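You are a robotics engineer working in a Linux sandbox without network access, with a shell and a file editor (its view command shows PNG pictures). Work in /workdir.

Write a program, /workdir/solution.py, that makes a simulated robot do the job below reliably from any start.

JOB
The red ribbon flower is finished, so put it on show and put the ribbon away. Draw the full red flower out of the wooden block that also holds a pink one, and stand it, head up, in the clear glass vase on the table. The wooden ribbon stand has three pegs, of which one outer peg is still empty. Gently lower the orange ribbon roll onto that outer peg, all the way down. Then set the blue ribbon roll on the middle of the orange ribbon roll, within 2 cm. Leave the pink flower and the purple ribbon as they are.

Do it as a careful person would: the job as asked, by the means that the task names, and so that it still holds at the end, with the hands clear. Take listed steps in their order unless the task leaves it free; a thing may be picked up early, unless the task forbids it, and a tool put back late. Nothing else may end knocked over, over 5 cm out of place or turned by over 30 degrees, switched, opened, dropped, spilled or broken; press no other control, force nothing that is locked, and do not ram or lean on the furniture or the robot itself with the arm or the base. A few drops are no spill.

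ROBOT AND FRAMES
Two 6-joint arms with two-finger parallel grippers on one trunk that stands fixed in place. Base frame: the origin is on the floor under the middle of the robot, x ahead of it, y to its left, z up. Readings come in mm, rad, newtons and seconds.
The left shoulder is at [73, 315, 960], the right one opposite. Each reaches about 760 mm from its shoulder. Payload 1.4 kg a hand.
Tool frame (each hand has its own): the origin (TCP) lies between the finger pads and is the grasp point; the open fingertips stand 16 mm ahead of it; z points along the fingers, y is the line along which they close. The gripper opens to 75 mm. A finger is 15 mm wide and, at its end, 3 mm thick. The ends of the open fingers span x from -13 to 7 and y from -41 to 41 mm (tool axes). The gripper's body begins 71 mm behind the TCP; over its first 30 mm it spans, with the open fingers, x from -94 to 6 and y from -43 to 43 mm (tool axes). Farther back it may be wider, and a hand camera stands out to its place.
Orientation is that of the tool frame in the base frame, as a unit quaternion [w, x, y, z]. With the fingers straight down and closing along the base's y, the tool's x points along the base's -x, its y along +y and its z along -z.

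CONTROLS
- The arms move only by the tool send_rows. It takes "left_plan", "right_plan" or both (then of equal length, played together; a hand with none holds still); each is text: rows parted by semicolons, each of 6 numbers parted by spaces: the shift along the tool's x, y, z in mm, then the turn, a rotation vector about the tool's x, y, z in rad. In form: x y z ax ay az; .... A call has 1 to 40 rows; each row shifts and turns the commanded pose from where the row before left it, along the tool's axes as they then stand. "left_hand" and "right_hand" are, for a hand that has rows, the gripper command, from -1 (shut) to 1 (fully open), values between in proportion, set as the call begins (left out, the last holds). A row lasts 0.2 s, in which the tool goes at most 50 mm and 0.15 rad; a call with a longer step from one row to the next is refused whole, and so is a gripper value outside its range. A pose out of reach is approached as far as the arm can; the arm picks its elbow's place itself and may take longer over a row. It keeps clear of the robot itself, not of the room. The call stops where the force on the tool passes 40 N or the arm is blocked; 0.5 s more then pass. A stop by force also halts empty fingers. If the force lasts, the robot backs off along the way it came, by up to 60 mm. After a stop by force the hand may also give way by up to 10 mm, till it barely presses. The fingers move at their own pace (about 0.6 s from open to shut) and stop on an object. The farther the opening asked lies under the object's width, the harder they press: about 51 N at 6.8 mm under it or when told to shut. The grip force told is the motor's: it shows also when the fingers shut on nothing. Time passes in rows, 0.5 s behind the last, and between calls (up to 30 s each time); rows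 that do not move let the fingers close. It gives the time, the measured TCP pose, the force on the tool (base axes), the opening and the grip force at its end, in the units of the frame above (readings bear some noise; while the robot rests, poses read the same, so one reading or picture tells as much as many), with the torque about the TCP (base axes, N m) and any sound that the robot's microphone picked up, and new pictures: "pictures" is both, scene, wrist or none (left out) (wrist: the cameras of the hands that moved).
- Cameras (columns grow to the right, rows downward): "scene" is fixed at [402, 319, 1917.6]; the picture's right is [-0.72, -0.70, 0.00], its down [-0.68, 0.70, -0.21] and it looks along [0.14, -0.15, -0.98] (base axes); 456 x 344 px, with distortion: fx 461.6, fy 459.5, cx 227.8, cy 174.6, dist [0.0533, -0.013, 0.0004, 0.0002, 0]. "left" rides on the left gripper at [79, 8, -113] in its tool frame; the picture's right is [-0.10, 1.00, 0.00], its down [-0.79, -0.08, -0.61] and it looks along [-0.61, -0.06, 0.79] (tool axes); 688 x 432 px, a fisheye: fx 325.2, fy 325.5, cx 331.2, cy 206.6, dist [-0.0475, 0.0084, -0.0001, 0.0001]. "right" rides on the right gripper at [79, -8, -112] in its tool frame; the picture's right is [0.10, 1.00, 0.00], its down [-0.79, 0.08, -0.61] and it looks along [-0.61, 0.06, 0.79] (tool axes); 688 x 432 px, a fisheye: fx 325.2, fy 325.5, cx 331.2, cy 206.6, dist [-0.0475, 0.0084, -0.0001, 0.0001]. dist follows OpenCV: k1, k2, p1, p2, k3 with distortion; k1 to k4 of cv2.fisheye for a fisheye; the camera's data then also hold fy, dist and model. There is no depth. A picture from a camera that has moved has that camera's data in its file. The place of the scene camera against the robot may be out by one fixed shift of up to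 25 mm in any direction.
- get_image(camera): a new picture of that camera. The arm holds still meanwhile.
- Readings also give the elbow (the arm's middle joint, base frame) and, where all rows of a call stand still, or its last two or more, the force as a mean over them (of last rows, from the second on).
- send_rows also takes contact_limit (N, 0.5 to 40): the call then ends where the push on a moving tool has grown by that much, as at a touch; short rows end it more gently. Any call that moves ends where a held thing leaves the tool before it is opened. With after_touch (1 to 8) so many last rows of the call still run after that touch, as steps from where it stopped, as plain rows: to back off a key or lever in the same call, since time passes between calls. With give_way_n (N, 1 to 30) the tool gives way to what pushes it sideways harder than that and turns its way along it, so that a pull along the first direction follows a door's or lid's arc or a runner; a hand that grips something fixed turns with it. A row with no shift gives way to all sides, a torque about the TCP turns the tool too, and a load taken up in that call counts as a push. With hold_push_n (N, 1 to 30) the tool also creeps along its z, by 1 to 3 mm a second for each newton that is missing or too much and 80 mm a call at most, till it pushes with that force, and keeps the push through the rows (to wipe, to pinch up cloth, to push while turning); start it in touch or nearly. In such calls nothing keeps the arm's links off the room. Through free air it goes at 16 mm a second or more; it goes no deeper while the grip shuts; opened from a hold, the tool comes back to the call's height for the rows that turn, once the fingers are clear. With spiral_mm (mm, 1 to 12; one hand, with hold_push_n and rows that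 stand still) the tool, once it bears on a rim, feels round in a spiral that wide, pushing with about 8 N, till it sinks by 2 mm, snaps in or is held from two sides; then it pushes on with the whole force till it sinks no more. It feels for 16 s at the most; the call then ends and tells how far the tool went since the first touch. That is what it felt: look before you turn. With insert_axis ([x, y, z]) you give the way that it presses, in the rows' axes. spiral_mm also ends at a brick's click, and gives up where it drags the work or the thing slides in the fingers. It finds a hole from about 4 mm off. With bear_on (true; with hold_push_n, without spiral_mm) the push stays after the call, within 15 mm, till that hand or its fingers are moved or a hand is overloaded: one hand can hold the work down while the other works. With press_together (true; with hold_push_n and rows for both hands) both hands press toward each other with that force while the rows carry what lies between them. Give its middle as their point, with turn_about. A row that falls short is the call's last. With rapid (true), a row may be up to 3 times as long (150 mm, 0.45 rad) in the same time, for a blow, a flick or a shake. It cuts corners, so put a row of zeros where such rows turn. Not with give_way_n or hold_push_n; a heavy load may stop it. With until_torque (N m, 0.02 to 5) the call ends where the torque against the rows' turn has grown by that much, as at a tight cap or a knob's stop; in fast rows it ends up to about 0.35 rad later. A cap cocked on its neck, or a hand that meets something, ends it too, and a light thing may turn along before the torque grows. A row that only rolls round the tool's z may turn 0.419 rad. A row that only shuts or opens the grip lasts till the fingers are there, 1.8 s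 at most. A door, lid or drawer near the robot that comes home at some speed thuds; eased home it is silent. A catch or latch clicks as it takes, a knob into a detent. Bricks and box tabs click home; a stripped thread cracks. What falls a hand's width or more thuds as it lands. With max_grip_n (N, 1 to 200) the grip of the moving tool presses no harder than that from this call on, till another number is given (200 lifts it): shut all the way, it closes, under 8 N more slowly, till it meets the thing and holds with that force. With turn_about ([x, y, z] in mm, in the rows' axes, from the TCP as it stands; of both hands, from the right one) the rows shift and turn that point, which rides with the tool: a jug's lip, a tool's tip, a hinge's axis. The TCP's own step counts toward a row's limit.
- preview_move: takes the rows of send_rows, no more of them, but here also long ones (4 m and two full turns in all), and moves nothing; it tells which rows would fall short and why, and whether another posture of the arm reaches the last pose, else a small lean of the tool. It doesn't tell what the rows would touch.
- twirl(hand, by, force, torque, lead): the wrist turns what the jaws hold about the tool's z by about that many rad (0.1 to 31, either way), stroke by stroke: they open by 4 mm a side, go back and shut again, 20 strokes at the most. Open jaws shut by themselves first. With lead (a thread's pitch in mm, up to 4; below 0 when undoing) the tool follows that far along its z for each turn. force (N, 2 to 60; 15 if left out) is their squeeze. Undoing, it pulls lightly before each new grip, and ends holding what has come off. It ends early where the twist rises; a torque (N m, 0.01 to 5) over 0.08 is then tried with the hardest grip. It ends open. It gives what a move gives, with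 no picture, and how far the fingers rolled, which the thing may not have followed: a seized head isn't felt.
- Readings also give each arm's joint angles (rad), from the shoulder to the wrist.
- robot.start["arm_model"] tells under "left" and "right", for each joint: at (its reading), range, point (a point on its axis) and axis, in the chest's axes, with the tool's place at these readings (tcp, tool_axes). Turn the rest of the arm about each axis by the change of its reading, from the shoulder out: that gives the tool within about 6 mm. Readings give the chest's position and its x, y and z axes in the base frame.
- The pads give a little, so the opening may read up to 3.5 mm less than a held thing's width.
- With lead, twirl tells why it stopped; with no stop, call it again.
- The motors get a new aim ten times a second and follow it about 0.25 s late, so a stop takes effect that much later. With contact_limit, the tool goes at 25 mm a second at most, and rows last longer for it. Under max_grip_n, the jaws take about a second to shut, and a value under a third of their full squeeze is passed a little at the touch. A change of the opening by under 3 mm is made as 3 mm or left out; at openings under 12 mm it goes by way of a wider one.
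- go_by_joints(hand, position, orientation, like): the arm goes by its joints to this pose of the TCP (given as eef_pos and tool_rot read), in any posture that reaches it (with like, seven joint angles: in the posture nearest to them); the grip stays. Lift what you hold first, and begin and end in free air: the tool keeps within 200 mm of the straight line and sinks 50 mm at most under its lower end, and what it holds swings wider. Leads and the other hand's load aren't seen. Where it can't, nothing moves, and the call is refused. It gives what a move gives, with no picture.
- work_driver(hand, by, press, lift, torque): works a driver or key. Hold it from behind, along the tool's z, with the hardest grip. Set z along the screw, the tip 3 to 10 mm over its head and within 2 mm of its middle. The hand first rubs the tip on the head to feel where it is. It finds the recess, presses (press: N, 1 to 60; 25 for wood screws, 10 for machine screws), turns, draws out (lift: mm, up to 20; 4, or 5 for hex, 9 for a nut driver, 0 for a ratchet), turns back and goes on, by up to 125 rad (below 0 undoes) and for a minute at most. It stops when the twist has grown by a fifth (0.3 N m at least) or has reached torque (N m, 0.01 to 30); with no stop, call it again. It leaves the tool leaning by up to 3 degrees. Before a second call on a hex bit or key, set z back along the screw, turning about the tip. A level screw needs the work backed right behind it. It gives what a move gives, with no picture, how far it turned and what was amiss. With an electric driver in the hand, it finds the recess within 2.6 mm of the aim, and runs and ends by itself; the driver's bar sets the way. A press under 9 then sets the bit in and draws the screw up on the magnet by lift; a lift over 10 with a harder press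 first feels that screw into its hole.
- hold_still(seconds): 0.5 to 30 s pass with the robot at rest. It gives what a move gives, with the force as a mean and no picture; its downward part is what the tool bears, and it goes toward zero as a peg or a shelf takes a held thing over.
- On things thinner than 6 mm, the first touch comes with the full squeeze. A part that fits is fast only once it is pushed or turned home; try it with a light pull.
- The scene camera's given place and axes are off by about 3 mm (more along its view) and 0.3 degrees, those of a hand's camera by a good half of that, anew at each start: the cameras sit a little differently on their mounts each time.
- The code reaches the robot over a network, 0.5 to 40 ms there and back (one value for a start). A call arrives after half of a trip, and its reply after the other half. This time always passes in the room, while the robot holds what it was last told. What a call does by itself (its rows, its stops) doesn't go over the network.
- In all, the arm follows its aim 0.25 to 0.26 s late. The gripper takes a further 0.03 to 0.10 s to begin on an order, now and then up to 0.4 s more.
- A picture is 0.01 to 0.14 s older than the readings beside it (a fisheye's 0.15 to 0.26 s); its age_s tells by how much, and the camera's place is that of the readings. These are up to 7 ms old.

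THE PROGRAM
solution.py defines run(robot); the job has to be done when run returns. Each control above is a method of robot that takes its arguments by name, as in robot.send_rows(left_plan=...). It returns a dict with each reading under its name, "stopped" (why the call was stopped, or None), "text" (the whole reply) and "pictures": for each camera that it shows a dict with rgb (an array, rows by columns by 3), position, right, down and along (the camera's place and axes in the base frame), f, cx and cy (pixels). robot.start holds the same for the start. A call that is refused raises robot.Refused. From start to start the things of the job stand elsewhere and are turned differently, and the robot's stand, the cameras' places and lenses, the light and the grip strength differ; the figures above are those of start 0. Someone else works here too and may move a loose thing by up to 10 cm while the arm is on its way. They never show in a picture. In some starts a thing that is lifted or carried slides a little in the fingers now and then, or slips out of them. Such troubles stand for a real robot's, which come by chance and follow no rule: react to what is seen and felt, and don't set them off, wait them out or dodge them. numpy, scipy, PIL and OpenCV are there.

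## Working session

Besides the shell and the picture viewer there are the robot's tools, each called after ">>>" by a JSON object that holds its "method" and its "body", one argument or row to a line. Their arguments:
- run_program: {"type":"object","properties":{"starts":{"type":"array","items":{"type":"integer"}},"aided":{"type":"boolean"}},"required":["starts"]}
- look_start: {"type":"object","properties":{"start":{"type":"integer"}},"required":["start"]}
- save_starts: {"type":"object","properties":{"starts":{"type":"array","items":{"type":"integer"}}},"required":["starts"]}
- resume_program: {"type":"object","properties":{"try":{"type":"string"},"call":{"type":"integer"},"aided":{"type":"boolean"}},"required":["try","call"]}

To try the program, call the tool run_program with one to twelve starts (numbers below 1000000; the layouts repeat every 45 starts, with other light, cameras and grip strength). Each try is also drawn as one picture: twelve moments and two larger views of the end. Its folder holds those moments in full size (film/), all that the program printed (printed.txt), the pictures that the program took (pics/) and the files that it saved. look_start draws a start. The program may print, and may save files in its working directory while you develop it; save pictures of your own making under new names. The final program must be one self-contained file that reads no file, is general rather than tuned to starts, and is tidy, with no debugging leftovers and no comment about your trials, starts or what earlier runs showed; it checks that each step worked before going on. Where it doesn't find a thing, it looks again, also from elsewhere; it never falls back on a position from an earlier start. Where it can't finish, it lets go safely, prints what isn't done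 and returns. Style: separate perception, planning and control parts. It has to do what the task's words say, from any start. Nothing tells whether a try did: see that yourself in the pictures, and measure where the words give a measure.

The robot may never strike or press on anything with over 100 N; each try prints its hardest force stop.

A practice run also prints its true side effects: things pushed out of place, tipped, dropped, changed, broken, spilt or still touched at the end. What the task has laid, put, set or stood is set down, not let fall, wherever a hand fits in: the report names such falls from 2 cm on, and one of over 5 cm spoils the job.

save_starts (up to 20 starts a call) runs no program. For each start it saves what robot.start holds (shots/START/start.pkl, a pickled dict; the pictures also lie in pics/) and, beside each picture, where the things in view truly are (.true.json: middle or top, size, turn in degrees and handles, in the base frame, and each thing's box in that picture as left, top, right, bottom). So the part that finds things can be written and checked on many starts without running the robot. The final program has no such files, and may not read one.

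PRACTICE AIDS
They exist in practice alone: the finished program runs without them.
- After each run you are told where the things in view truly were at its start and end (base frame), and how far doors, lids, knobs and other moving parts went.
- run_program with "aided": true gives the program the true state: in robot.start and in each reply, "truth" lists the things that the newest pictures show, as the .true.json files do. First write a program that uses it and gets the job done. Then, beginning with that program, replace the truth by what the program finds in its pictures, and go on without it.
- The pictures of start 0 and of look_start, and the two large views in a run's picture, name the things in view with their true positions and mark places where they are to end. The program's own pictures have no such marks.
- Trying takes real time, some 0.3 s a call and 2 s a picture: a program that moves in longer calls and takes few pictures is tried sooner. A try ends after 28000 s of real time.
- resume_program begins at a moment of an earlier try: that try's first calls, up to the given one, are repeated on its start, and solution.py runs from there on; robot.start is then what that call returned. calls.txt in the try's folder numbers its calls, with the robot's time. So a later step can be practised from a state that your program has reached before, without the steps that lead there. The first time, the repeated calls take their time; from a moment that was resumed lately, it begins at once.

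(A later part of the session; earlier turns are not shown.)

>>> {"method": "run_program", "body": {
  "starts": [4501,4508,4510,4512,4513,4515,4516,4518,4519,4521,4522,4524]
}}

```text
start 4501: the program ran to its end; ended at 199 s after 126 calls; force stops 0; side effects: none; picture: runs/035_start4501/film.png
truly, at the start (base frame, mm): finished flower middle [571.0, 180.0, 868.0], turned -90.0 degrees; glass vase middle [522.0, 49.0, 825.0], turned 7.0 degrees; ribbon roll middle [483.0, -401.0, 772.0], turned -131.0 degrees; third ribbon stand peg top [580.0, -265.0, 776.0], turned -90.0 degrees; ribbon roll middle [483.0, -111.0, 772.0], turned -130.0 degrees; glued petal middle [405.0, 206.0, 954.0], its own corners [[415.0, 203.0, 949.0], [408.0, 218.0, 962.0], [393.0, 211.0, 962.0], [400.0, 196.0, 949.0]], 84% lying open; finished flower middle [421.0, 180.0, 868.0], turned -90.0 degrees; glued petal middle [433.0, 203.0, 955.0], its own corners [[436.0, 192.0, 951.0], [445.0, 205.0, 965.0], [432.0, 215.0, 964.0], [423.0, 202.0, 950.0]], 78% lying open; glued petal middle [416.0, 200.0, 966.0], its own corners [[424.0, 197.0, 959.0], [423.0, 203.0, 979.0], [407.0, 203.0, 978.0], [408.0, 196.0, 958.0]], 42% lying open; glued petal middle [389.0, 183.0, 954.0], its own corners [[396.0, 191.0, 949.0], [381.0, 193.0, 963.0], [379.0, 176.0, 962.0], [395.0, 174.0, 949.0]], 84% lying open; glued petal middle [396.0, 180.0, 965.0], its own corners [[400.0, 188.0, 958.0], [393.0, 188.0, 977.0], [393.0, 172.0, 977.0], [400.0, 172.0, 958.0]], 44% lying open; glued petal middle [436.0, 180.0, 967.0], its own corners [[433.0, 172.0, 959.0], [439.0, 172.0, 979.0], [438.0, 188.0, 979.0], [433.0, 188.0, 959.0]], 37% lying open; glued petal middle [445.0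, 176.0, 956.0], its own corners [[437.0, 169.0, 950.0], [452.0, 167.0, 965.0], [454.0, 183.0, 966.0], [440.0, 185.0, 950.0]], 80% lying open; glued petal middle [401.0, 156.0, 954.0], its own corners [[398.0, 166.0, 948.0], [389.0, 154.0, 963.0], [403.0, 144.0, 963.0], [412.0, 158.0, 950.0]], 82% lying open; glued petal middle [415.0, 161.0, 966.0], its own corners [[407.0, 164.0, 958.0], [406.0, 158.0, 978.0], [422.0, 157.0, 979.0], [424.0, 163.0, 959.0]], 38% lying open; glued petal middle [426.0, 154.0, 955.0], its own corners [[416.0, 157.0, 950.0], [421.0, 142.0, 964.0], [437.0, 148.0, 965.0], [432.0, 163.0, 951.0]], 81% lying open
truly, at the end (base frame, mm): finished flower middle [538.0, 51.0, 858.0], turned -12.0 degrees; glass vase middle [522.0, 49.0, 825.0], turned 7.0 degrees; ribbon roll middle [580.0, -264.0, 788.0], turned -63.0 degrees; third ribbon stand peg top [580.0, -265.0, 776.0], turned -90.0 degrees; ribbon roll middle [579.0, -265.0, 813.0], turned -73.0 degrees; glued petal middle [404.0, 206.0, 954.0], its own corners [[415.0, 203.0, 949.0], [408.0, 218.0, 962.0], [393.0, 211.0, 962.0], [400.0, 196.0, 949.0]], 85% lying open; glued petal middle [416.0, 200.0, 966.0], its own corners [[424.0, 197.0, 959.0], [423.0, 203.0, 979.0], [407.0, 203.0, 978.0], [408.0, 196.0, 958.0]], 41% lying open; glued petal middle [389.0, 183.0, 954.0], its own corners [[396.0, 191.0, 949.0], [381.0, 193.0, 963.0], [378.0, 176.0, 962.0], [395.0, 174.0, 949.0]], 86% lying open; glued petal middle [396.0, 180.0, 965.0], its own corners [[400.0, 188.0, 958.0], [393.0, 188.0, 977.0], [393.0, 172.0, 977.0], [400.0, 172.0, 958.0]], 44% lying open; glued petal middle [433.0, 203.0, 955.0], its own corners [[436.0, 192.0, 951.0], [445.0, 205.0, 965.0], [431.0, 215.0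, 964.0], [423.0, 202.0, 950.0]], 77% lying open; glued petal middle [435.0, 180.0, 967.0], its own corners [[433.0, 172.0, 959.0], [438.0, 172.0, 979.0], [438.0, 188.0, 979.0], [433.0, 188.0, 959.0]], 38% lying open; glued petal middle [401.0, 156.0, 954.0], its own corners [[398.0, 166.0, 948.0], [389.0, 154.0, 963.0], [403.0, 144.0, 963.0], [412.0, 158.0, 950.0]], 83% lying open; glued petal middle [415.0, 161.0, 966.0], its own corners [[407.0, 164.0, 958.0], [406.0, 158.0, 978.0], [422.0, 157.0, 979.0], [424.0, 163.0, 959.0]], 39% lying open; finished flower middle [420.0, 180.0, 868.0], turned -90.0 degrees; glued petal middle [444.0, 176.0, 956.0], its own corners [[437.0, 169.0, 950.0], [452.0, 167.0, 965.0], [453.0, 183.0, 966.0], [440.0, 185.0, 950.0]], 80% lying open; glued petal middle [426.0, 154.0, 955.0], its own corners [[416.0, 157.0, 950.0], [421.0, 142.0, 964.0], [436.0, 148.0, 965.0], [432.0, 163.0, 951.0]], 80% lying open

start 4508: the program ran to its end; ended at 212 s after 141 calls; force stops 0; side effects: none; picture: runs/035_start4508/film.png
truly, at the start (base frame, mm): finished flower middle [621.0, 130.0, 868.0], turned -90.0 degrees; glass vase middle [622.0, 17.0, 825.0], turned -159.0 degrees; ribbon roll middle [542.0, -447.0, 772.0], turned -27.0 degrees; third ribbon stand peg top [630.0, -315.0, 776.0], turned -90.0 degrees; ribbon roll middle [506.0, -223.0, 772.0], turned -162.0 degrees; ribbon end middle [490.0, -246.0, 773.0], its own corners [[478.0, -232.0, 760.0], [506.0, -256.0, 760.0], [506.0, -256.0, 785.0], [478.0, -232.0, 785.0]], 18% lying open; glued petal middle [455.0, 156.0, 954.0], its own corners [[465.0, 153.0, 949.0], [458.0, 168.0, 962.0], [443.0, 161.0, 962.0], [450.0, 146.0, 949.0]], 84%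 lying open; glued petal middle [466.0, 150.0, 966.0], its own corners [[474.0, 147.0, 959.0], [473.0, 153.0, 979.0], [457.0, 153.0, 978.0], [458.0, 146.0, 958.0]], 42% lying open; glued petal middle [439.0, 133.0, 954.0], its own corners [[446.0, 141.0, 949.0], [431.0, 143.0, 963.0], [429.0, 126.0, 962.0], [445.0, 124.0, 949.0]], 84% lying open; glued petal middle [483.0, 153.0, 955.0], its own corners [[486.0, 142.0, 951.0], [495.0, 155.0, 965.0], [482.0, 165.0, 964.0], [473.0, 152.0, 950.0]], 78% lying open; finished flower middle [471.0, 130.0, 868.0], turned -90.0 degrees; glued petal middle [446.0, 130.0, 965.0], its own corners [[450.0, 138.0, 958.0], [443.0, 138.0, 977.0], [443.0, 122.0, 977.0], [450.0, 122.0, 958.0]], 44% lying open; glued petal middle [486.0, 130.0, 967.0], its own corners [[483.0, 122.0, 959.0], [489.0, 122.0, 979.0], [488.0, 138.0, 979.0], [483.0, 138.0, 959.0]], 37% lying open; glued petal middle [495.0, 126.0, 956.0], its own corners [[487.0, 119.0, 950.0], [502.0, 117.0, 965.0], [504.0, 133.0, 966.0], [490.0, 135.0, 950.0]], 80% lying open; glued petal middle [451.0, 106.0, 954.0], its own corners [[448.0, 116.0, 948.0], [439.0, 104.0, 963.0], [453.0, 94.0, 963.0], [462.0, 108.0, 950.0]], 82% lying open; glued petal middle [465.0, 111.0, 966.0], its own corners [[457.0, 114.0, 958.0], [456.0, 108.0, 978.0], [472.0, 107.0, 979.0], [474.0, 113.0, 959.0]], 38% lying open
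truly, at the end (base frame, mm): finished flower middle [638.0, 16.0, 858.0], turned -11.0 degrees; glass vase middle [622.0, 17.0, 825.0], turned -159.0 degrees; ribbon roll middle [629.0, -315.0, 788.0], turned -60.0 degrees; third ribbon stand peg top [630.0, -315.0, 776.0], turned -90.0 degrees; ribbon roll middle [630.0, -316.0, 813.0], turned -168.0 degrees; glued petal middle [455.0, 156.0, 954.0], its own corners [[465.0, 153.0, 949.0], [458.0, 168.0, 962.0], [443.0, 161.0, 962.0], [450.0, 146.0, 949.0]], 85% lying open; glued petal middle [466.0, 150.0, 966.0], its own corners [[474.0, 147.0, 959.0], [473.0, 153.0, 979.0], [457.0, 152.0, 978.0], [458.0, 146.0, 958.0]], 42% lying open; glued petal middle [439.0, 133.0, 954.0], its own corners [[446.0, 141.0, 949.0], [431.0, 143.0, 963.0], [429.0, 126.0, 962.0], [445.0, 124.0, 949.0]], 85% lying open; glued petal middle [446.0, 130.0, 965.0], its own corners [[450.0, 138.0, 958.0], [443.0, 138.0, 977.0], [443.0, 122.0, 977.0], [450.0, 122.0, 958.0]], 44% lying open; glued petal middle [483.0, 153.0, 955.0], its own corners [[486.0, 142.0, 951.0], [495.0, 155.0, 965.0], [482.0, 164.0, 964.0], [473.0, 152.0, 950.0]], 78% lying open; glued petal middle [486.0, 130.0, 967.0], its own corners [[483.0, 122.0, 959.0], [489.0, 122.0, 979.0], [488.0, 138.0, 979.0], [483.0, 138.0, 959.0]], 36% lying open; glued petal middle [451.0, 106.0, 954.0], its own corners [[448.0, 116.0, 948.0], [439.0, 104.0, 963.0], [453.0, 94.0, 963.0], [462.0, 108.0, 950.0]], 83% lying open; finished flower middle [471.0, 130.0, 868.0], turned -90.0 degrees; glued petal middle [465.0, 111.0, 966.0], its own corners [[457.0, 114.0, 958.0], [456.0, 108.0, 978.0], [472.0, 107.0, 979.0], [474.0, 113.0, 959.0]], 39% lying open; glued petal middle [495.0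, 126.0, 956.0], its own corners [[487.0, 119.0, 950.0], [502.0, 117.0, 965.0], [504.0, 133.0, 966.0], [490.0, 135.0, 950.0]], 80% lying open

start 4510: the program ran to its end; ended at 214 s after 141 calls; force stops 0; side effects: none; picture: runs/035_start4510/film.png
truly, at the start (base frame, mm): finished flower middle [571.0, 480.0, 868.0], turned -90.0 degrees; glass vase middle [491.0, 365.0, 825.0], turned -8.0 degrees; ribbon roll middle [422.0, -107.0, 772.0], turned -124.0 degrees; third ribbon stand peg top [580.0, 35.0, 776.0], turned -90.0 degrees; ribbon roll middle [411.0, 110.0, 772.0], turned 133.0 degrees; glued petal middle [405.0, 506.0, 954.0], its own corners [[415.0, 503.0, 949.0], [408.0, 518.0, 962.0], [393.0, 511.0, 962.0], [400.0, 496.0, 949.0]], 84% lying open; glued petal middle [389.0, 483.0, 954.0], its own corners [[396.0, 491.0, 949.0], [381.0, 493.0, 963.0], [379.0, 476.0, 962.0], [395.0, 474.0, 949.0]], 84% lying open; glued petal middle [397.0, 480.0, 965.0], its own corners [[400.0, 488.0, 958.0], [393.0, 488.0, 977.0], [393.0, 472.0, 977.0], [400.0, 472.0, 958.0]], 44% lying open; finished flower middle [421.0, 480.0, 868.0], turned -90.0 degrees; glued petal middle [416.0, 500.0, 966.0], its own corners [[424.0, 497.0, 959.0], [423.0, 503.0, 979.0], [407.0, 503.0, 978.0], [408.0, 496.0, 958.0]], 42% lying open; ribbon end middle [443.0, -120.0, 773.0], its own corners [[413.0, -134.0, 760.0], [452.0, -90.0, 760.0], [452.0, -90.0, 785.0], [413.0, -134.0, 785.0]], 14% lying open; glued petal middle [401.0, 456.0, 954.0], its own corners [[398.0, 466.0, 948.0], [389.0, 454.0, 963.0], [403.0, 444.0, 963.0], [412.0, 458.0, 950.0]], 82% lying open; glued petal middle [433.0, 503.0, 955.0], its own corners [[436.0,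 492.0, 951.0], [445.0, 505.0, 965.0], [432.0, 515.0, 964.0], [423.0, 502.0, 950.0]], 78% lying open; glued petal middle [415.0, 461.0, 966.0], its own corners [[407.0, 464.0, 958.0], [406.0, 458.0, 978.0], [422.0, 457.0, 979.0], [424.0, 463.0, 959.0]], 38% lying open; glued petal middle [436.0, 480.0, 967.0], its own corners [[433.0, 472.0, 959.0], [439.0, 472.0, 979.0], [438.0, 488.0, 979.0], [433.0, 488.0, 959.0]], 37% lying open; glued petal middle [426.0, 454.0, 955.0], its own corners [[416.0, 457.0, 950.0], [421.0, 442.0, 964.0], [437.0, 448.0, 965.0], [432.0, 463.0, 951.0]], 81% lying open
truly, at the end (base frame, mm): finished flower middle [501.0, 378.0, 858.0], turned 9.0 degrees; glass vase middle [491.0, 365.0, 825.0], turned -8.0 degrees; ribbon roll middle [583.0, 36.0, 788.0], turned -67.0 degrees; third ribbon stand peg top [582.0, 35.0, 776.0], turned -90.0 degrees; ribbon roll middle [583.0, 34.0, 813.0], turned 173.0 degrees; glued petal middle [388.0, 483.0, 954.0], its own corners [[396.0, 491.0, 949.0], [381.0, 492.0, 962.0], [378.0, 476.0, 962.0], [394.0, 474.0, 949.0]], 86% lying open; glued petal middle [396.0, 480.0, 965.0], its own corners [[400.0, 488.0, 958.0], [393.0, 488.0, 977.0], [392.0, 472.0, 977.0], [400.0, 472.0, 958.0]], 43% lying open; glued petal middle [401.0, 456.0, 954.0], its own corners [[398.0, 466.0, 948.0], [389.0, 454.0, 963.0], [402.0, 444.0, 963.0], [412.0, 457.0, 950.0]], 83% lying open; glued petal middle [404.0, 506.0, 954.0], its own corners [[415.0, 503.0, 949.0], [408.0, 518.0, 962.0], [393.0, 511.0, 962.0], [400.0, 496.0, 949.0]], 84% lying open; glued petal middle [415.0, 461.0, 966.0], its own corners [[407.0, 464.0, 958.0], [406.0, 458.0, 978.0], [422.0, 457.0, 979.0], [424.0, 463.0, 959.0]], 39% lying open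; glued petal middle [416.0, 500.0, 966.0], its own corners [[424.0, 496.0, 959.0], [423.0, 503.0, 979.0], [407.0, 502.0, 978.0], [408.0, 496.0, 958.0]], 41% lying open; glued petal middle [426.0, 454.0, 955.0], its own corners [[416.0, 457.0, 950.0], [421.0, 442.0, 964.0], [436.0, 448.0, 965.0], [432.0, 463.0, 951.0]], 81% lying open; glued petal middle [435.0, 480.0, 967.0], its own corners [[432.0, 472.0, 959.0], [438.0, 472.0, 979.0], [438.0, 488.0, 979.0], [433.0, 488.0, 959.0]], 36% lying open; glued petal middle [433.0, 502.0, 955.0], its own corners [[436.0, 492.0, 951.0], [445.0, 505.0, 965.0], [431.0, 514.0, 964.0], [423.0, 502.0, 950.0]], 78% lying open; glued petal middle [444.0, 476.0, 956.0], its own corners [[437.0, 469.0, 950.0], [452.0, 467.0, 965.0], [453.0, 483.0, 966.0], [440.0, 485.0, 950.0]], 80% lying open; finished flower middle [420.0, 480.0, 868.0], turned -90.0 degrees

start 4512: the program ran to its end; ended at 230 s after 148 calls; force stops 0; side effects: none; picture: runs/035_start4512/film.png
truly, at the start (base frame, mm): finished flower middle [671.0, 280.0, 868.0], turned -90.0 degrees; glass vase middle [557.0, 133.0, 825.0], turned -107.0 degrees; ribbon roll middle [565.0, -242.0, 772.0], turned -66.0 degrees; third ribbon stand peg top [680.0, -165.0, 776.0], turned -90.0 degrees; ribbon roll middle [534.0, -72.0, 772.0], turned 163.0 degrees; glued petal middle [489.0, 283.0, 954.0], its own corners [[496.0, 291.0, 949.0], [481.0, 293.0, 963.0], [479.0, 276.0, 962.0], [495.0, 274.0, 949.0]], 84% lying open; glued petal middle [496.0, 280.0, 965.0], its own corners [[500.0, 288.0, 958.0], [493.0, 288.0, 977.0], [493.0, 272.0, 977.0], [500.0, 272.0, 958.0]], 44% lying open; glued petal middle [505.0, 306.0, 954.0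], its own corners [[515.0, 303.0, 949.0], [508.0, 318.0, 962.0], [493.0, 311.0, 962.0], [500.0, 296.0, 949.0]], 84% lying open; glued petal middle [501.0, 256.0, 954.0], its own corners [[498.0, 266.0, 948.0], [489.0, 254.0, 963.0], [503.0, 244.0, 963.0], [512.0, 258.0, 950.0]], 82% lying open; finished flower middle [521.0, 280.0, 868.0], turned -90.0 degrees; glued petal middle [516.0, 300.0, 966.0], its own corners [[524.0, 297.0, 959.0], [523.0, 303.0, 979.0], [507.0, 303.0, 978.0], [508.0, 296.0, 958.0]], 42% lying open; glued petal middle [515.0, 261.0, 966.0], its own corners [[507.0, 264.0, 958.0], [506.0, 258.0, 978.0], [522.0, 257.0, 979.0], [524.0, 263.0, 959.0]], 38% lying open; ribbon end middle [587.0, -231.0, 773.0], its own corners [[583.0, -264.0, 760.0], [566.0, -207.0, 760.0], [566.0, -207.0, 785.0], [583.0, -264.0, 785.0]], 16% lying open; glued petal middle [526.0, 254.0, 955.0], its own corners [[516.0, 257.0, 950.0], [521.0, 242.0, 964.0], [537.0, 248.0, 965.0], [532.0, 263.0, 951.0]], 81% lying open; glued petal middle [533.0, 303.0, 955.0], its own corners [[536.0, 292.0, 951.0], [545.0, 305.0, 965.0], [532.0, 315.0, 964.0], [523.0, 302.0, 950.0]], 78% lying open; glued petal middle [536.0, 280.0, 967.0], its own corners [[533.0, 272.0, 959.0], [539.0, 272.0, 979.0], [538.0, 288.0, 979.0], [533.0, 288.0, 959.0]], 37% lying open
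truly, at the end (base frame, mm): finished flower middle [573.0, 130.0, 858.0], turned -41.0 degrees; glass vase middle [557.0, 133.0, 825.0], turned -107.0 degrees; ribbon roll middle [680.0, -165.0, 788.0], turned -84.0 degrees; third ribbon stand peg top [681.0, -165.0, 776.0], turned -90.0 degrees; ribbon roll middle [680.0, -166.0, 813.0], turned 150.0 degrees; glued petal middle [489.0, 283.0, 954.0], its own corners [[496.0, 291.0, 949.0], [481.0, 293.0, 963.0], [478.0, 276.0, 962.0], [495.0, 274.0, 949.0]], 85% lying open; glued petal middle [504.0, 306.0, 954.0], its own corners [[515.0, 303.0, 949.0], [508.0, 318.0, 962.0], [493.0, 311.0, 962.0], [500.0, 296.0, 949.0]], 86% lying open; glued petal middle [496.0, 280.0, 965.0], its own corners [[500.0, 288.0, 958.0], [493.0, 288.0, 977.0], [493.0, 272.0, 977.0], [500.0, 272.0, 958.0]], 44% lying open; glued petal middle [516.0, 300.0, 966.0], its own corners [[524.0, 297.0, 959.0], [523.0, 303.0, 979.0], [507.0, 303.0, 978.0], [508.0, 296.0, 958.0]], 41% lying open; glued petal middle [533.0, 303.0, 955.0], its own corners [[536.0, 292.0, 951.0], [545.0, 305.0, 965.0], [531.0, 315.0, 964.0], [523.0, 302.0, 950.0]], 77% lying open; glued petal middle [501.0, 256.0, 954.0], its own corners [[498.0, 266.0, 948.0], [489.0, 254.0, 963.0], [503.0, 244.0, 963.0], [512.0, 258.0, 950.0]], 83% lying open; glued petal middle [515.0, 261.0, 966.0], its own corners [[507.0, 264.0, 958.0], [506.0, 258.0, 978.0], [522.0, 257.0, 979.0], [524.0, 263.0, 959.0]], 39% lying open; glued petal middle [536.0, 280.0, 967.0], its own corners [[533.0, 272.0, 959.0], [538.0, 272.0, 979.0], [538.0, 288.0, 979.0], [533.0, 288.0, 959.0]], 38% lying open; finished flower middle [520.0, 280.0, 868.0], turned -90.0 degrees; glued petal middle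 [526.0, 254.0, 955.0], its own corners [[516.0, 257.0, 950.0], [521.0, 242.0, 964.0], [536.0, 248.0, 965.0], [532.0, 263.0, 951.0]], 80% lying open; glued petal middle [544.0, 276.0, 956.0], its own corners [[537.0, 269.0, 950.0], [552.0, 267.0, 965.0], [554.0, 283.0, 966.0], [540.0, 285.0, 950.0]], 80% lying open

start 4513: the program ran to its end; ended at 344 s after 229 calls; force stops 0; side effects: none; picture: runs/035_start4513/film.png
truly, at the start (base frame, mm): finished flower middle [671.0, 280.0, 868.0], turned -90.0 degrees; glass vase middle [564.0, 55.0, 825.0], turned -112.0 degrees; ribbon roll middle [586.0, -196.0, 772.0], turned 135.0 degrees; third ribbon stand peg top [680.0, -165.0, 776.0], turned -90.0 degrees; ribbon roll middle [541.0, -77.0, 772.0], turned -128.0 degrees; glued petal middle [489.0, 283.0, 954.0], its own corners [[496.0, 291.0, 949.0], [481.0, 293.0, 963.0], [479.0, 276.0, 962.0], [495.0, 274.0, 949.0]], 84% lying open; glued petal middle [496.0, 280.0, 965.0], its own corners [[500.0, 288.0, 958.0], [493.0, 288.0, 977.0], [493.0, 272.0, 977.0], [500.0, 272.0, 958.0]], 44% lying open; glued petal middle [505.0, 306.0, 954.0], its own corners [[515.0, 303.0, 949.0], [508.0, 318.0, 962.0], [493.0, 311.0, 962.0], [500.0, 296.0, 949.0]], 84% lying open; glued petal middle [501.0, 256.0, 954.0], its own corners [[498.0, 266.0, 948.0], [489.0, 254.0, 963.0], [503.0, 244.0, 963.0], [512.0, 258.0, 950.0]], 82% lying open; finished flower middle [521.0, 280.0, 868.0], turned -90.0 degrees; ribbon end middle [569.0, -214.0, 773.0], its own corners [[562.0, -182.0, 760.0], [597.0, -229.0, 760.0], [597.0, -229.0, 785.0], [562.0, -182.0, 785.0]], 16% lying open; glued petal middle [516.0, 300.0, 966.0], its own corners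 [[524.0, 297.0, 959.0], [523.0, 303.0, 979.0], [507.0, 303.0, 978.0], [508.0, 296.0, 958.0]], 42% lying open; glued petal middle [515.0, 261.0, 966.0], its own corners [[507.0, 264.0, 958.0], [506.0, 258.0, 978.0], [522.0, 257.0, 979.0], [524.0, 263.0, 959.0]], 38% lying open; glued petal middle [526.0, 254.0, 955.0], its own corners [[516.0, 257.0, 950.0], [521.0, 242.0, 964.0], [537.0, 248.0, 965.0], [532.0, 263.0, 951.0]], 81% lying open; glued petal middle [533.0, 303.0, 955.0], its own corners [[536.0, 292.0, 951.0], [545.0, 305.0, 965.0], [532.0, 315.0, 964.0], [523.0, 302.0, 950.0]], 78% lying open; glued petal middle [536.0, 280.0, 967.0], its own corners [[533.0, 272.0, 959.0], [539.0, 272.0, 979.0], [538.0, 288.0, 979.0], [533.0, 288.0, 959.0]], 37% lying open
truly, at the end (base frame, mm): finished flower middle [578.0, 47.0, 858.0], turned -61.0 degrees; glass vase middle [564.0, 55.0, 825.0], turned -112.0 degrees; ribbon roll middle [699.0, -164.0, 788.0], turned 106.0 degrees; third ribbon stand peg top [698.0, -163.0, 776.0], turned -86.0 degrees; ribbon roll middle [700.0, -163.0, 813.0], turned 175.0 degrees; glued petal middle [504.0, 306.0, 954.0], its own corners [[515.0, 303.0, 949.0], [507.0, 318.0, 962.0], [492.0, 311.0, 962.0], [500.0, 296.0, 949.0]], 84% lying open; glued petal middle [488.0, 283.0, 954.0], its own corners [[496.0, 291.0, 949.0], [481.0, 293.0, 963.0], [478.0, 276.0, 962.0], [494.0, 274.0, 949.0]], 86% lying open; glued petal middle [496.0, 280.0, 965.0], its own corners [[500.0, 288.0, 958.0], [493.0, 288.0, 977.0], [492.0, 272.0, 977.0], [499.0, 272.0, 958.0]], 44% lying open; glued petal middle [515.0, 300.0, 966.0], its own corners [[524.0, 297.0, 959.0], [523.0, 303.0, 979.0], [507.0, 303.0, 978.0], [507.0, 296.0, 958.0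]], 41% lying open; glued petal middle [533.0, 303.0, 955.0], its own corners [[536.0, 292.0, 951.0], [545.0, 305.0, 965.0], [531.0, 315.0, 964.0], [523.0, 302.0, 950.0]], 77% lying open; glued petal middle [501.0, 256.0, 954.0], its own corners [[498.0, 266.0, 948.0], [489.0, 254.0, 963.0], [502.0, 244.0, 963.0], [512.0, 258.0, 950.0]], 83% lying open; glued petal middle [515.0, 261.0, 966.0], its own corners [[507.0, 264.0, 958.0], [506.0, 258.0, 978.0], [522.0, 257.0, 979.0], [523.0, 263.0, 959.0]], 38% lying open; glued petal middle [535.0, 280.0, 967.0], its own corners [[532.0, 272.0, 959.0], [538.0, 272.0, 979.0], [538.0, 288.0, 979.0], [532.0, 288.0, 959.0]], 37% lying open; finished flower middle [520.0, 280.0, 868.0], turned -90.0 degrees; glued petal middle [526.0, 254.0, 955.0], its own corners [[516.0, 257.0, 950.0], [521.0, 242.0, 964.0], [536.0, 248.0, 965.0], [532.0, 263.0, 951.0]], 81% lying open; glued petal middle [544.0, 276.0, 956.0], its own corners [[537.0, 269.0, 950.0], [552.0, 267.0, 965.0], [553.0, 283.0, 966.0], [539.0, 285.0, 950.0]], 78% lying open

start 4515: the program ran to its end; ended at 209 s after 139 calls; force stops 0; side effects: none; picture: runs/035_start4515/film.png
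truly, at the start (base frame, mm): finished flower middle [571.0, 280.0, 868.0], turned -90.0 degrees; glass vase middle [547.0, 161.0, 825.0], turned -169.0 degrees; ribbon roll middle [423.0, -234.0, 772.0], turned 46.0 degrees; third ribbon stand peg top [580.0, -165.0, 776.0], turned -90.0 degrees; ribbon roll middle [480.0, -18.0, 772.0], turned 145.0 degrees; glued petal middle [405.0, 306.0, 954.0], its own corners [[415.0, 303.0, 949.0], [408.0, 318.0, 962.0], [393.0, 311.0, 962.0], [400.0, 296.0, 949.0]], 84% lying open; finished flower middle [421.0, 280.0, 868.0], turned -90.0 degrees; ribbon end middle [405.0, -217.0, 773.0], its own corners [[436.0, -209.0, 760.0], [390.0, -246.0, 760.0], [390.0, -246.0, 785.0], [436.0, -209.0, 785.0]], 16% lying open; glued petal middle [433.0, 303.0, 955.0], its own corners [[436.0, 292.0, 951.0], [445.0, 305.0, 965.0], [432.0, 315.0, 964.0], [423.0, 302.0, 950.0]], 78% lying open; glued petal middle [416.0, 300.0, 966.0], its own corners [[424.0, 297.0, 959.0], [423.0, 303.0, 979.0], [407.0, 303.0, 978.0], [408.0, 296.0, 958.0]], 42% lying open; glued petal middle [389.0, 283.0, 954.0], its own corners [[396.0, 291.0, 949.0], [381.0, 293.0, 963.0], [379.0, 276.0, 962.0], [395.0, 274.0, 949.0]], 84% lying open; glued petal middle [396.0, 280.0, 965.0], its own corners [[400.0, 288.0, 958.0], [393.0, 288.0, 977.0], [393.0, 272.0, 977.0], [400.0, 272.0, 958.0]], 44% lying open; glued petal middle [436.0, 280.0, 967.0], its own corners [[433.0, 272.0, 959.0], [439.0, 272.0, 979.0], [438.0, 288.0, 979.0], [433.0, 288.0, 959.0]], 37% lying open; glued petal middle [445.0, 276.0, 956.0], its own corners [[437.0, 269.0, 950.0], [452.0, 267.0, 965.0], [454.0, 283.0, 966.0], [440.0, 285.0, 950.0]], 80% lying open; glued petal middle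 [401.0, 256.0, 954.0], its own corners [[398.0, 266.0, 948.0], [389.0, 254.0, 963.0], [403.0, 244.0, 963.0], [412.0, 258.0, 950.0]], 82% lying open; glued petal middle [415.0, 261.0, 966.0], its own corners [[407.0, 264.0, 958.0], [406.0, 258.0, 978.0], [422.0, 257.0, 979.0], [424.0, 263.0, 959.0]], 38% lying open
truly, at the end (base frame, mm): finished flower middle [563.0, 164.0, 858.0], turned -10.0 degrees; glass vase middle [547.0, 161.0, 825.0], turned -169.0 degrees; ribbon roll middle [582.0, -166.0, 788.0], turned 118.0 degrees; third ribbon stand peg top [581.0, -165.0, 776.0], turned -90.0 degrees; ribbon roll middle [582.0, -166.0, 813.0], turned 153.0 degrees; glued petal middle [405.0, 306.0, 954.0], its own corners [[415.0, 303.0, 949.0], [408.0, 318.0, 962.0], [393.0, 311.0, 962.0], [400.0, 296.0, 949.0]], 85% lying open; glued petal middle [389.0, 283.0, 954.0], its own corners [[396.0, 291.0, 949.0], [381.0, 293.0, 963.0], [379.0, 276.0, 962.0], [395.0, 274.0, 949.0]], 84% lying open; glued petal middle [416.0, 300.0, 966.0], its own corners [[424.0, 297.0, 959.0], [423.0, 303.0, 979.0], [407.0, 303.0, 978.0], [408.0, 296.0, 958.0]], 42% lying open; glued petal middle [396.0, 280.0, 965.0], its own corners [[400.0, 288.0, 958.0], [393.0, 288.0, 977.0], [393.0, 272.0, 977.0], [400.0, 272.0, 958.0]], 44% lying open; glued petal middle [433.0, 303.0, 955.0], its own corners [[436.0, 292.0, 951.0], [445.0, 305.0, 965.0], [432.0, 315.0, 964.0], [423.0, 302.0, 950.0]], 78% lying open; glued petal middle [401.0, 256.0, 954.0], its own corners [[398.0, 266.0, 948.0], [389.0, 254.0, 963.0], [403.0, 244.0, 963.0], [412.0, 258.0, 950.0]], 82% lying open; glued petal middle [436.0, 280.0, 967.0], its own corners [[433.0, 272.0, 959.0], [439.0, 272.0, 979.0],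 [438.0, 288.0, 979.0], [433.0, 288.0, 959.0]], 37% lying open; glued petal middle [415.0, 261.0, 966.0], its own corners [[407.0, 264.0, 958.0], [406.0, 258.0, 978.0], [422.0, 257.0, 979.0], [424.0, 263.0, 959.0]], 38% lying open; finished flower middle [421.0, 280.0, 868.0], turned -90.0 degrees; glued petal middle [445.0, 276.0, 956.0], its own corners [[437.0, 269.0, 950.0], [452.0, 267.0, 965.0], [454.0, 283.0, 966.0], [440.0, 285.0, 950.0]], 80% lying open; glued petal middle [426.0, 254.0, 955.0], its own corners [[416.0, 257.0, 950.0], [421.0, 242.0, 964.0], [437.0, 248.0, 965.0], [432.0, 263.0, 951.0]], 81% lying open

start 4516: the program ran to its end; ended at 204 s after 134 calls; force stops 0; side effects: none; picture: runs/035_start4516/film.png
truly, at the start (base frame, mm): finished flower middle [521.0, 330.0, 868.0], turned -90.0 degrees; glass vase middle [424.0, 230.0, 825.0], turned -84.0 degrees; ribbon roll middle [365.0, -233.0, 772.0], turned -7.0 degrees; third ribbon stand peg top [530.0, -115.0, 776.0], turned -90.0 degrees; ribbon roll middle [392.0, 32.0, 772.0], turned -17.0 degrees; ribbon end middle [367.0, -208.0, 773.0], its own corners [[393.0, -229.0, 760.0], [336.0, -214.0, 760.0], [336.0, -214.0, 785.0], [393.0, -229.0, 785.0]], 16% lying open; glued petal middle [355.0, 356.0, 954.0], its own corners [[365.0, 353.0, 949.0], [358.0, 368.0, 962.0], [343.0, 361.0, 962.0], [350.0, 346.0, 949.0]], 84% lying open; glued petal middle [383.0, 353.0, 955.0], its own corners [[386.0, 342.0, 951.0], [395.0, 355.0, 965.0], [382.0, 365.0, 964.0], [373.0, 352.0, 950.0]], 78% lying open; glued petal middle [366.0, 350.0, 966.0], its own corners [[374.0, 347.0, 959.0], [373.0, 353.0, 979.0], [357.0, 353.0, 978.0], [358.0, 346.0, 958.0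]], 42% lying open; glued petal middle [339.0, 333.0, 954.0], its own corners [[346.0, 341.0, 949.0], [331.0, 343.0, 963.0], [329.0, 326.0, 962.0], [345.0, 324.0, 949.0]], 84% lying open; finished flower middle [371.0, 330.0, 868.0], turned -90.0 degrees; glued petal middle [346.0, 330.0, 965.0], its own corners [[350.0, 338.0, 958.0], [343.0, 338.0, 977.0], [343.0, 322.0, 977.0], [350.0, 322.0, 958.0]], 44% lying open; glued petal middle [386.0, 330.0, 967.0], its own corners [[383.0, 322.0, 959.0], [389.0, 322.0, 979.0], [388.0, 338.0, 979.0], [383.0, 338.0, 959.0]], 37% lying open; glued petal middle [395.0, 326.0, 956.0], its own corners [[387.0, 319.0, 950.0], [402.0, 317.0, 965.0], [404.0, 333.0, 966.0], [390.0, 335.0, 950.0]], 80% lying open; glued petal middle [351.0, 306.0, 954.0], its own corners [[348.0, 316.0, 948.0], [339.0, 304.0, 963.0], [353.0, 294.0, 963.0], [362.0, 308.0, 950.0]], 82% lying open; glued petal middle [365.0, 311.0, 966.0], its own corners [[357.0, 314.0, 958.0], [356.0, 308.0, 978.0], [372.0, 307.0, 979.0], [374.0, 313.0, 959.0]], 38% lying open
truly, at the end (base frame, mm): finished flower middle [439.0, 242.0, 858.0], turned 4.0 degrees; glass vase middle [427.0, 231.0, 825.0], turned -83.0 degrees; ribbon roll middle [530.0, -116.0, 789.0], turned -56.0 degrees; third ribbon stand peg top [530.0, -115.0, 776.0], turned -90.0 degrees; ribbon roll middle [532.0, -115.0, 814.0], turned -20.0 degrees; glued petal middle [355.0, 356.0, 954.0], its own corners [[365.0, 353.0, 949.0], [358.0, 368.0, 962.0], [343.0, 361.0, 962.0], [350.0, 346.0, 949.0]], 85% lying open; glued petal middle [339.0, 333.0, 954.0], its own corners [[346.0, 341.0, 949.0], [331.0, 343.0, 963.0], [329.0, 326.0, 962.0], [345.0, 324.0, 949.0]], 84% lying open; glued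 petal middle [366.0, 350.0, 966.0], its own corners [[374.0, 347.0, 959.0], [373.0, 353.0, 979.0], [357.0, 353.0, 978.0], [358.0, 346.0, 958.0]], 42% lying open; glued petal middle [346.0, 330.0, 965.0], its own corners [[350.0, 338.0, 958.0], [343.0, 338.0, 977.0], [343.0, 322.0, 977.0], [350.0, 322.0, 958.0]], 44% lying open; glued petal middle [383.0, 353.0, 955.0], its own corners [[386.0, 342.0, 951.0], [395.0, 355.0, 965.0], [382.0, 365.0, 964.0], [373.0, 352.0, 950.0]], 78% lying open; glued petal middle [351.0, 306.0, 954.0], its own corners [[348.0, 316.0, 948.0], [339.0, 304.0, 963.0], [353.0, 294.0, 963.0], [362.0, 308.0, 950.0]], 82% lying open; glued petal middle [386.0, 330.0, 967.0], its own corners [[383.0, 322.0, 959.0], [389.0, 322.0, 979.0], [388.0, 338.0, 979.0], [383.0, 338.0, 959.0]], 37% lying open; glued petal middle [365.0, 311.0, 966.0], its own corners [[357.0, 314.0, 958.0], [356.0, 308.0, 978.0], [372.0, 307.0, 979.0], [374.0, 313.0, 959.0]], 38% lying open; glued petal middle [395.0, 326.0, 956.0], its own corners [[387.0, 319.0, 950.0], [402.0, 317.0, 965.0], [404.0, 333.0, 966.0], [390.0, 335.0, 950.0]], 80% lying open; finished flower middle [371.0, 330.0, 868.0], turned -90.0 degrees; glued petal middle [376.0, 304.0, 955.0], its own corners [[366.0, 307.0, 950.0], [371.0, 292.0, 964.0], [387.0, 298.0, 965.0], [382.0, 313.0, 951.0]], 81% lying open

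start 4518: the program ran to its end; ended at 239 s after 151 calls; force stops 0; side effects: none; picture: runs/035_start4518/film.png
truly, at the start (base frame, mm): finished flower middle [571.0, 280.0, 868.0], turned -90.0 degrees; glass vase middle [433.0, 82.0, 825.0], turned -96.0 degrees; ribbon roll middle [486.0, -186.0, 772.0], turned -164.0 degrees; third ribbon stand peg top [580.0, -165.0, 776.0], turned -90.0 degrees; ribbon roll middle [481.0, -59.0, 772.0], turned -63.0 degrees; glued petal middle [405.0, 306.0, 954.0], its own corners [[415.0, 303.0, 949.0], [408.0, 318.0, 962.0], [393.0, 311.0, 962.0], [400.0, 296.0, 949.0]], 84% lying open; finished flower middle [421.0, 280.0, 868.0], turned -90.0 degrees; glued petal middle [433.0, 303.0, 955.0], its own corners [[436.0, 292.0, 951.0], [445.0, 305.0, 965.0], [432.0, 315.0, 964.0], [423.0, 303.0, 950.0]], 78% lying open; glued petal middle [416.0, 300.0, 966.0], its own corners [[424.0, 297.0, 959.0], [423.0, 303.0, 979.0], [407.0, 303.0, 978.0], [408.0, 296.0, 958.0]], 43% lying open; glued petal middle [389.0, 284.0, 954.0], its own corners [[396.0, 291.0, 949.0], [381.0, 293.0, 963.0], [379.0, 276.0, 962.0], [395.0, 274.0, 949.0]], 82% lying open; glued petal middle [396.0, 280.0, 965.0], its own corners [[400.0, 289.0, 958.0], [393.0, 289.0, 977.0], [393.0, 272.0, 977.0], [400.0, 272.0, 958.0]], 44% lying open; glued petal middle [436.0, 280.0, 967.0], its own corners [[433.0, 272.0, 959.0], [439.0, 272.0, 979.0], [438.0, 289.0, 979.0], [433.0, 289.0, 959.0]], 37% lying open; glued petal middle [445.0, 276.0, 956.0], its own corners [[437.0, 269.0, 950.0], [452.0, 267.0, 965.0], [454.0, 283.0, 966.0], [440.0, 285.0, 950.0]], 80% lying open; glued petal middle [401.0, 256.0, 954.0],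 its own corners [[398.0, 266.0, 948.0], [389.0, 254.0, 963.0], [403.0, 244.0, 963.0], [412.0, 258.0, 950.0]], 82% lying open; glued petal middle [415.0, 261.0, 966.0], its own corners [[407.0, 265.0, 958.0], [406.0, 259.0, 978.0], [422.0, 258.0, 979.0], [424.0, 263.0, 959.0]], 41% lying open; ribbon end middle [493.0, -210.0, 773.0], its own corners [[462.0, -201.0, 760.0], [520.0, -192.0, 760.0], [520.0, -192.0, 785.0], [462.0, -201.0, 785.0]], 16% lying open
truly, at the end (base frame, mm): finished flower middle [449.0, 82.0, 858.0], turned -21.0 degrees; glass vase middle [433.0, 82.0, 825.0], turned -96.0 degrees; ribbon roll middle [581.0, -164.0, 788.0], turned -90.0 degrees; third ribbon stand peg top [581.0, -165.0, 776.0], turned -90.0 degrees; ribbon roll middle [580.0, -164.0, 814.0], turned -45.0 degrees; glued petal middle [405.0, 306.0, 954.0], its own corners [[415.0, 303.0, 949.0], [408.0, 318.0, 962.0], [393.0, 311.0, 962.0], [400.0, 296.0, 949.0]], 84% lying open; glued petal middle [389.0, 284.0, 954.0], its own corners [[396.0, 291.0, 949.0], [381.0, 293.0, 963.0], [379.0, 276.0, 962.0], [395.0, 274.0, 949.0]], 82% lying open; glued petal middle [416.0, 300.0, 966.0], its own corners [[424.0, 297.0, 959.0], [423.0, 303.0, 979.0], [407.0, 303.0, 978.0], [408.0, 296.0, 958.0]], 43% lying open; glued petal middle [396.0, 280.0, 965.0], its own corners [[400.0, 289.0, 958.0], [393.0, 289.0, 977.0], [393.0, 272.0, 977.0], [400.0, 272.0, 958.0]], 44% lying open; glued petal middle [433.0, 303.0, 955.0], its own corners [[436.0, 292.0, 951.0], [445.0, 305.0, 965.0], [432.0, 315.0, 964.0], [423.0, 303.0, 950.0]], 78% lying open; glued petal middle [401.0, 256.0, 954.0], its own corners [[398.0, 266.0, 948.0], [389.0, 254.0, 963.0], [403.0, 244.0, 963.0],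 [412.0, 258.0, 950.0]], 83% lying open; glued petal middle [436.0, 280.0, 967.0], its own corners [[433.0, 272.0, 959.0], [439.0, 272.0, 979.0], [438.0, 289.0, 979.0], [433.0, 289.0, 959.0]], 37% lying open; glued petal middle [415.0, 261.0, 966.0], its own corners [[407.0, 265.0, 958.0], [406.0, 259.0, 978.0], [422.0, 258.0, 979.0], [424.0, 263.0, 959.0]], 41% lying open; finished flower middle [421.0, 280.0, 868.0], turned -90.0 degrees; glued petal middle [445.0, 276.0, 956.0], its own corners [[437.0, 269.0, 950.0], [452.0, 267.0, 965.0], [454.0, 283.0, 966.0], [440.0, 285.0, 950.0]], 80% lying open; glued petal middle [426.0, 254.0, 956.0], its own corners [[416.0, 257.0, 950.0], [421.0, 243.0, 964.0], [437.0, 248.0, 965.0], [432.0, 263.0, 951.0]], 81% lying open

start 4519: the program ran to its end; ended at 241 s after 150 calls; force stops 0; side effects: none; picture: runs/035_start4519/film.png
truly, at the start (base frame, mm): finished flower middle [571.0, 280.0, 868.0], turned -90.0 degrees; glass vase middle [554.0, 158.0, 825.0], turned 152.0 degrees; ribbon roll middle [420.0, -127.0, 772.0], turned -163.0 degrees; third ribbon stand peg top [580.0, -165.0, 776.0], turned -90.0 degrees; ribbon roll middle [456.0, -30.0, 772.0], turned 107.0 degrees; glued petal middle [405.0, 306.0, 954.0], its own corners [[415.0, 303.0, 949.0], [408.0, 318.0, 962.0], [393.0, 311.0, 962.0], [400.0, 296.0, 949.0]], 84% lying open; finished flower middle [421.0, 280.0, 868.0], turned -90.0 degrees; glued petal middle [433.0, 303.0, 955.0], its own corners [[436.0, 292.0, 951.0], [445.0, 305.0, 965.0], [432.0, 315.0, 964.0], [423.0, 302.0, 950.0]], 78% lying open; glued petal middle [416.0, 300.0, 966.0], its own corners [[424.0, 297.0, 959.0], [423.0, 303.0, 979.0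], [407.0, 303.0, 978.0], [408.0, 296.0, 958.0]], 42% lying open; glued petal middle [389.0, 283.0, 954.0], its own corners [[396.0, 291.0, 949.0], [381.0, 293.0, 963.0], [379.0, 276.0, 962.0], [395.0, 274.0, 949.0]], 84% lying open; glued petal middle [396.0, 280.0, 965.0], its own corners [[400.0, 288.0, 958.0], [393.0, 288.0, 977.0], [393.0, 272.0, 977.0], [400.0, 272.0, 958.0]], 44% lying open; glued petal middle [436.0, 280.0, 967.0], its own corners [[433.0, 272.0, 959.0], [439.0, 272.0, 979.0], [438.0, 288.0, 979.0], [433.0, 288.0, 959.0]], 37% lying open; glued petal middle [445.0, 276.0, 956.0], its own corners [[437.0, 269.0, 950.0], [452.0, 267.0, 965.0], [454.0, 283.0, 966.0], [440.0, 285.0, 950.0]], 80% lying open; glued petal middle [401.0, 256.0, 954.0], its own corners [[398.0, 266.0, 948.0], [389.0, 254.0, 963.0], [403.0, 244.0, 963.0], [412.0, 258.0, 950.0]], 82% lying open; glued petal middle [415.0, 261.0, 966.0], its own corners [[407.0, 264.0, 958.0], [406.0, 258.0, 978.0], [422.0, 257.0, 979.0], [424.0, 263.0, 959.0]], 38% lying open; glued petal middle [426.0, 254.0, 955.0], its own corners [[416.0, 257.0, 950.0], [421.0, 242.0, 964.0], [437.0, 248.0, 965.0], [432.0, 263.0, 951.0]], 81% lying open
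truly, at the end (base frame, mm): finished flower middle [570.0, 161.0, 858.0], turned -16.0 degrees; glass vase middle [554.0, 158.0, 825.0], turned 151.0 degrees; ribbon roll middle [582.0, -165.0, 788.0], turned 128.0 degrees; third ribbon stand peg top [581.0, -165.0, 776.0], turned -90.0 degrees; ribbon roll middle [582.0, -166.0, 813.0], turned 120.0 degrees; glued petal middle [405.0, 306.0, 954.0], its own corners [[415.0, 303.0, 949.0], [408.0, 318.0, 962.0], [393.0, 311.0, 962.0], [400.0, 296.0, 949.0]], 85% lying open; glued petal middle [389.0, 283.0, 954.0], its own corners [[396.0, 291.0, 949.0], [381.0, 293.0, 963.0], [379.0, 276.0, 962.0], [395.0, 274.0, 949.0]], 85% lying open; glued petal middle [416.0, 300.0, 966.0], its own corners [[424.0, 297.0, 959.0], [423.0, 303.0, 979.0], [407.0, 303.0, 978.0], [408.0, 296.0, 958.0]], 42% lying open; glued petal middle [396.0, 280.0, 965.0], its own corners [[400.0, 288.0, 958.0], [393.0, 288.0, 977.0], [393.0, 272.0, 977.0], [400.0, 272.0, 958.0]], 44% lying open; glued petal middle [433.0, 303.0, 955.0], its own corners [[436.0, 292.0, 951.0], [445.0, 305.0, 965.0], [431.0, 315.0, 964.0], [423.0, 302.0, 950.0]], 78% lying open; glued petal middle [401.0, 256.0, 954.0], its own corners [[398.0, 266.0, 948.0], [389.0, 254.0, 963.0], [403.0, 244.0, 963.0], [412.0, 258.0, 950.0]], 82% lying open; glued petal middle [436.0, 280.0, 967.0], its own corners [[433.0, 272.0, 959.0], [439.0, 272.0, 979.0], [438.0, 288.0, 979.0], [433.0, 288.0, 959.0]], 37% lying open; glued petal middle [415.0, 261.0, 966.0], its own corners [[407.0, 264.0, 958.0], [406.0, 258.0, 978.0], [422.0, 257.0, 979.0], [424.0, 263.0, 959.0]], 39% lying open; finished flower middle [421.0, 280.0, 868.0], turned -90.0 degrees; glued petal middle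 [445.0, 276.0, 956.0], its own corners [[437.0, 269.0, 950.0], [452.0, 267.0, 965.0], [454.0, 283.0, 966.0], [440.0, 285.0, 950.0]], 80% lying open; glued petal middle [426.0, 254.0, 955.0], its own corners [[416.0, 257.0, 950.0], [421.0, 242.0, 964.0], [437.0, 248.0, 965.0], [432.0, 263.0, 951.0]], 81% lying open

start 4521: the program ran to its end; ended at 197 s after 112 calls; force stops 0; side effects: none; picture: runs/035_start4521/film.png
truly, at the start (base frame, mm): finished flower middle [471.0, 280.0, 868.0], turned -90.0 degrees; glass vase middle [353.0, 169.0, 825.0], turned 131.0 degrees; ribbon roll middle [319.0, -178.0, 772.0], turned 65.0 degrees; third ribbon stand peg top [480.0, -165.0, 776.0], turned -90.0 degrees; ribbon roll middle [336.0, -55.0, 772.0], turned 60.0 degrees; glued petal middle [333.0, 303.0, 955.0], its own corners [[336.0, 292.0, 951.0], [345.0, 305.0, 965.0], [332.0, 315.0, 964.0], [323.0, 302.0, 950.0]], 78% lying open; finished flower middle [321.0, 280.0, 868.0], turned -90.0 degrees; glued petal middle [455.0, 306.0, 953.0], its own corners [[465.0, 303.0, 949.0], [458.0, 318.0, 962.0], [443.0, 311.0, 961.0], [450.0, 297.0, 948.0]], 86% lying open; glued petal middle [305.0, 306.0, 954.0], its own corners [[315.0, 303.0, 949.0], [308.0, 318.0, 962.0], [293.0, 311.0, 962.0], [300.0, 296.0, 949.0]], 84% lying open; glued petal middle [316.0, 300.0, 966.0], its own corners [[324.0, 297.0, 959.0], [323.0, 303.0, 979.0], [307.0, 303.0, 978.0], [308.0, 296.0, 958.0]], 44% lying open; glued petal middle [439.0, 284.0, 954.0], its own corners [[446.0, 291.0, 949.0], [431.0, 293.0, 963.0], [429.0, 277.0, 962.0], [445.0, 275.0, 949.0]], 83% lying open; glued petal middle [345.0, 276.0, 956.0], its own corners [[337.0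, 269.0, 950.0], [352.0, 267.0, 965.0], [354.0, 283.0, 966.0], [340.0, 285.0, 950.0]], 80% lying open; glued petal middle [336.0, 280.0, 967.0], its own corners [[333.0, 272.0, 959.0], [339.0, 272.0, 979.0], [338.0, 289.0, 979.0], [333.0, 289.0, 959.0]], 37% lying open; glued petal middle [466.0, 299.0, 966.0], its own corners [[475.0, 296.0, 959.0], [474.0, 302.0, 979.0], [457.0, 302.0, 978.0], [458.0, 296.0, 958.0]], 40% lying open; glued petal middle [483.0, 303.0, 956.0], its own corners [[486.0, 293.0, 951.0], [494.0, 305.0, 965.0], [480.0, 315.0, 965.0], [472.0, 303.0, 950.0]], 77% lying open; flower stand middle [400.0, 280.0, 785.0], turned -90.0 degrees
truly, at the end (base frame, mm): finished flower middle [366.0, 178.0, 858.0], turned -144.0 degrees; glass vase middle [353.0, 169.0, 825.0], turned 132.0 degrees; ribbon roll middle [319.0, -178.0, 772.0], turned 65.0 degrees; third ribbon stand peg top [480.0, -165.0, 776.0], turned -90.0 degrees; ribbon roll middle [336.0, -55.0, 772.0], turned 60.0 degrees; glued petal middle [304.0, 306.0, 954.0], its own corners [[314.0, 303.0, 949.0], [307.0, 318.0, 962.0], [292.0, 311.0, 962.0], [299.0, 296.0, 949.0]], 83% lying open; glued petal middle [315.0, 299.0, 966.0], its own corners [[323.0, 296.0, 959.0], [322.0, 303.0, 979.0], [306.0, 302.0, 978.0], [307.0, 296.0, 958.0]], 40% lying open; glued petal middle [332.0, 302.0, 955.0], its own corners [[335.0, 292.0, 951.0], [344.0, 304.0, 965.0], [331.0, 314.0, 964.0], [322.0, 302.0, 950.0]], 78% lying open; glued petal middle [287.0, 283.0, 954.0], its own corners [[295.0, 291.0, 949.0], [280.0, 293.0, 962.0], [277.0, 276.0, 962.0], [293.0, 274.0, 949.0]], 84% lying open; glued petal middle [295.0, 280.0, 965.0], its own corners [[299.0, 288.0, 958.0], [292.0,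 288.0, 977.0], [291.0, 272.0, 977.0], [299.0, 272.0, 958.0]], 44% lying open; glued petal middle [334.0, 280.0, 967.0], its own corners [[331.0, 271.0, 959.0], [337.0, 271.0, 979.0], [337.0, 288.0, 979.0], [332.0, 288.0, 959.0]], 39% lying open; glued petal middle [314.0, 261.0, 966.0], its own corners [[306.0, 264.0, 958.0], [304.0, 258.0, 978.0], [321.0, 257.0, 979.0], [322.0, 263.0, 959.0]], 39% lying open; glued petal middle [343.0, 276.0, 956.0], its own corners [[336.0, 268.0, 950.0], [350.0, 266.0, 965.0], [352.0, 283.0, 966.0], [339.0, 285.0, 950.0]], 79% lying open; glued petal middle [300.0, 256.0, 954.0], its own corners [[297.0, 266.0, 948.0], [288.0, 254.0, 963.0], [301.0, 244.0, 963.0], [311.0, 257.0, 950.0]], 78% lying open; finished flower middle [319.0, 280.0, 868.0], turned -91.0 degrees; glued petal middle [325.0, 253.0, 956.0], its own corners [[315.0, 257.0, 950.0], [320.0, 242.0, 964.0], [335.0, 248.0, 965.0], [331.0, 262.0, 951.0]], 78% lying open
Trouble: the fingers do not hold the orange roll
Trouble: the fingers do not hold the orange roll
Trouble: the fingers do not hold the orange roll
Trouble: the fingers do not hold the orange roll
Not done: the orange and the blue roll are not on the peg.

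start 4522: the program ran to its end; ended at 212 s after 139 calls; force stops 0; side effects: none; picture: runs/035_start4522/film.png
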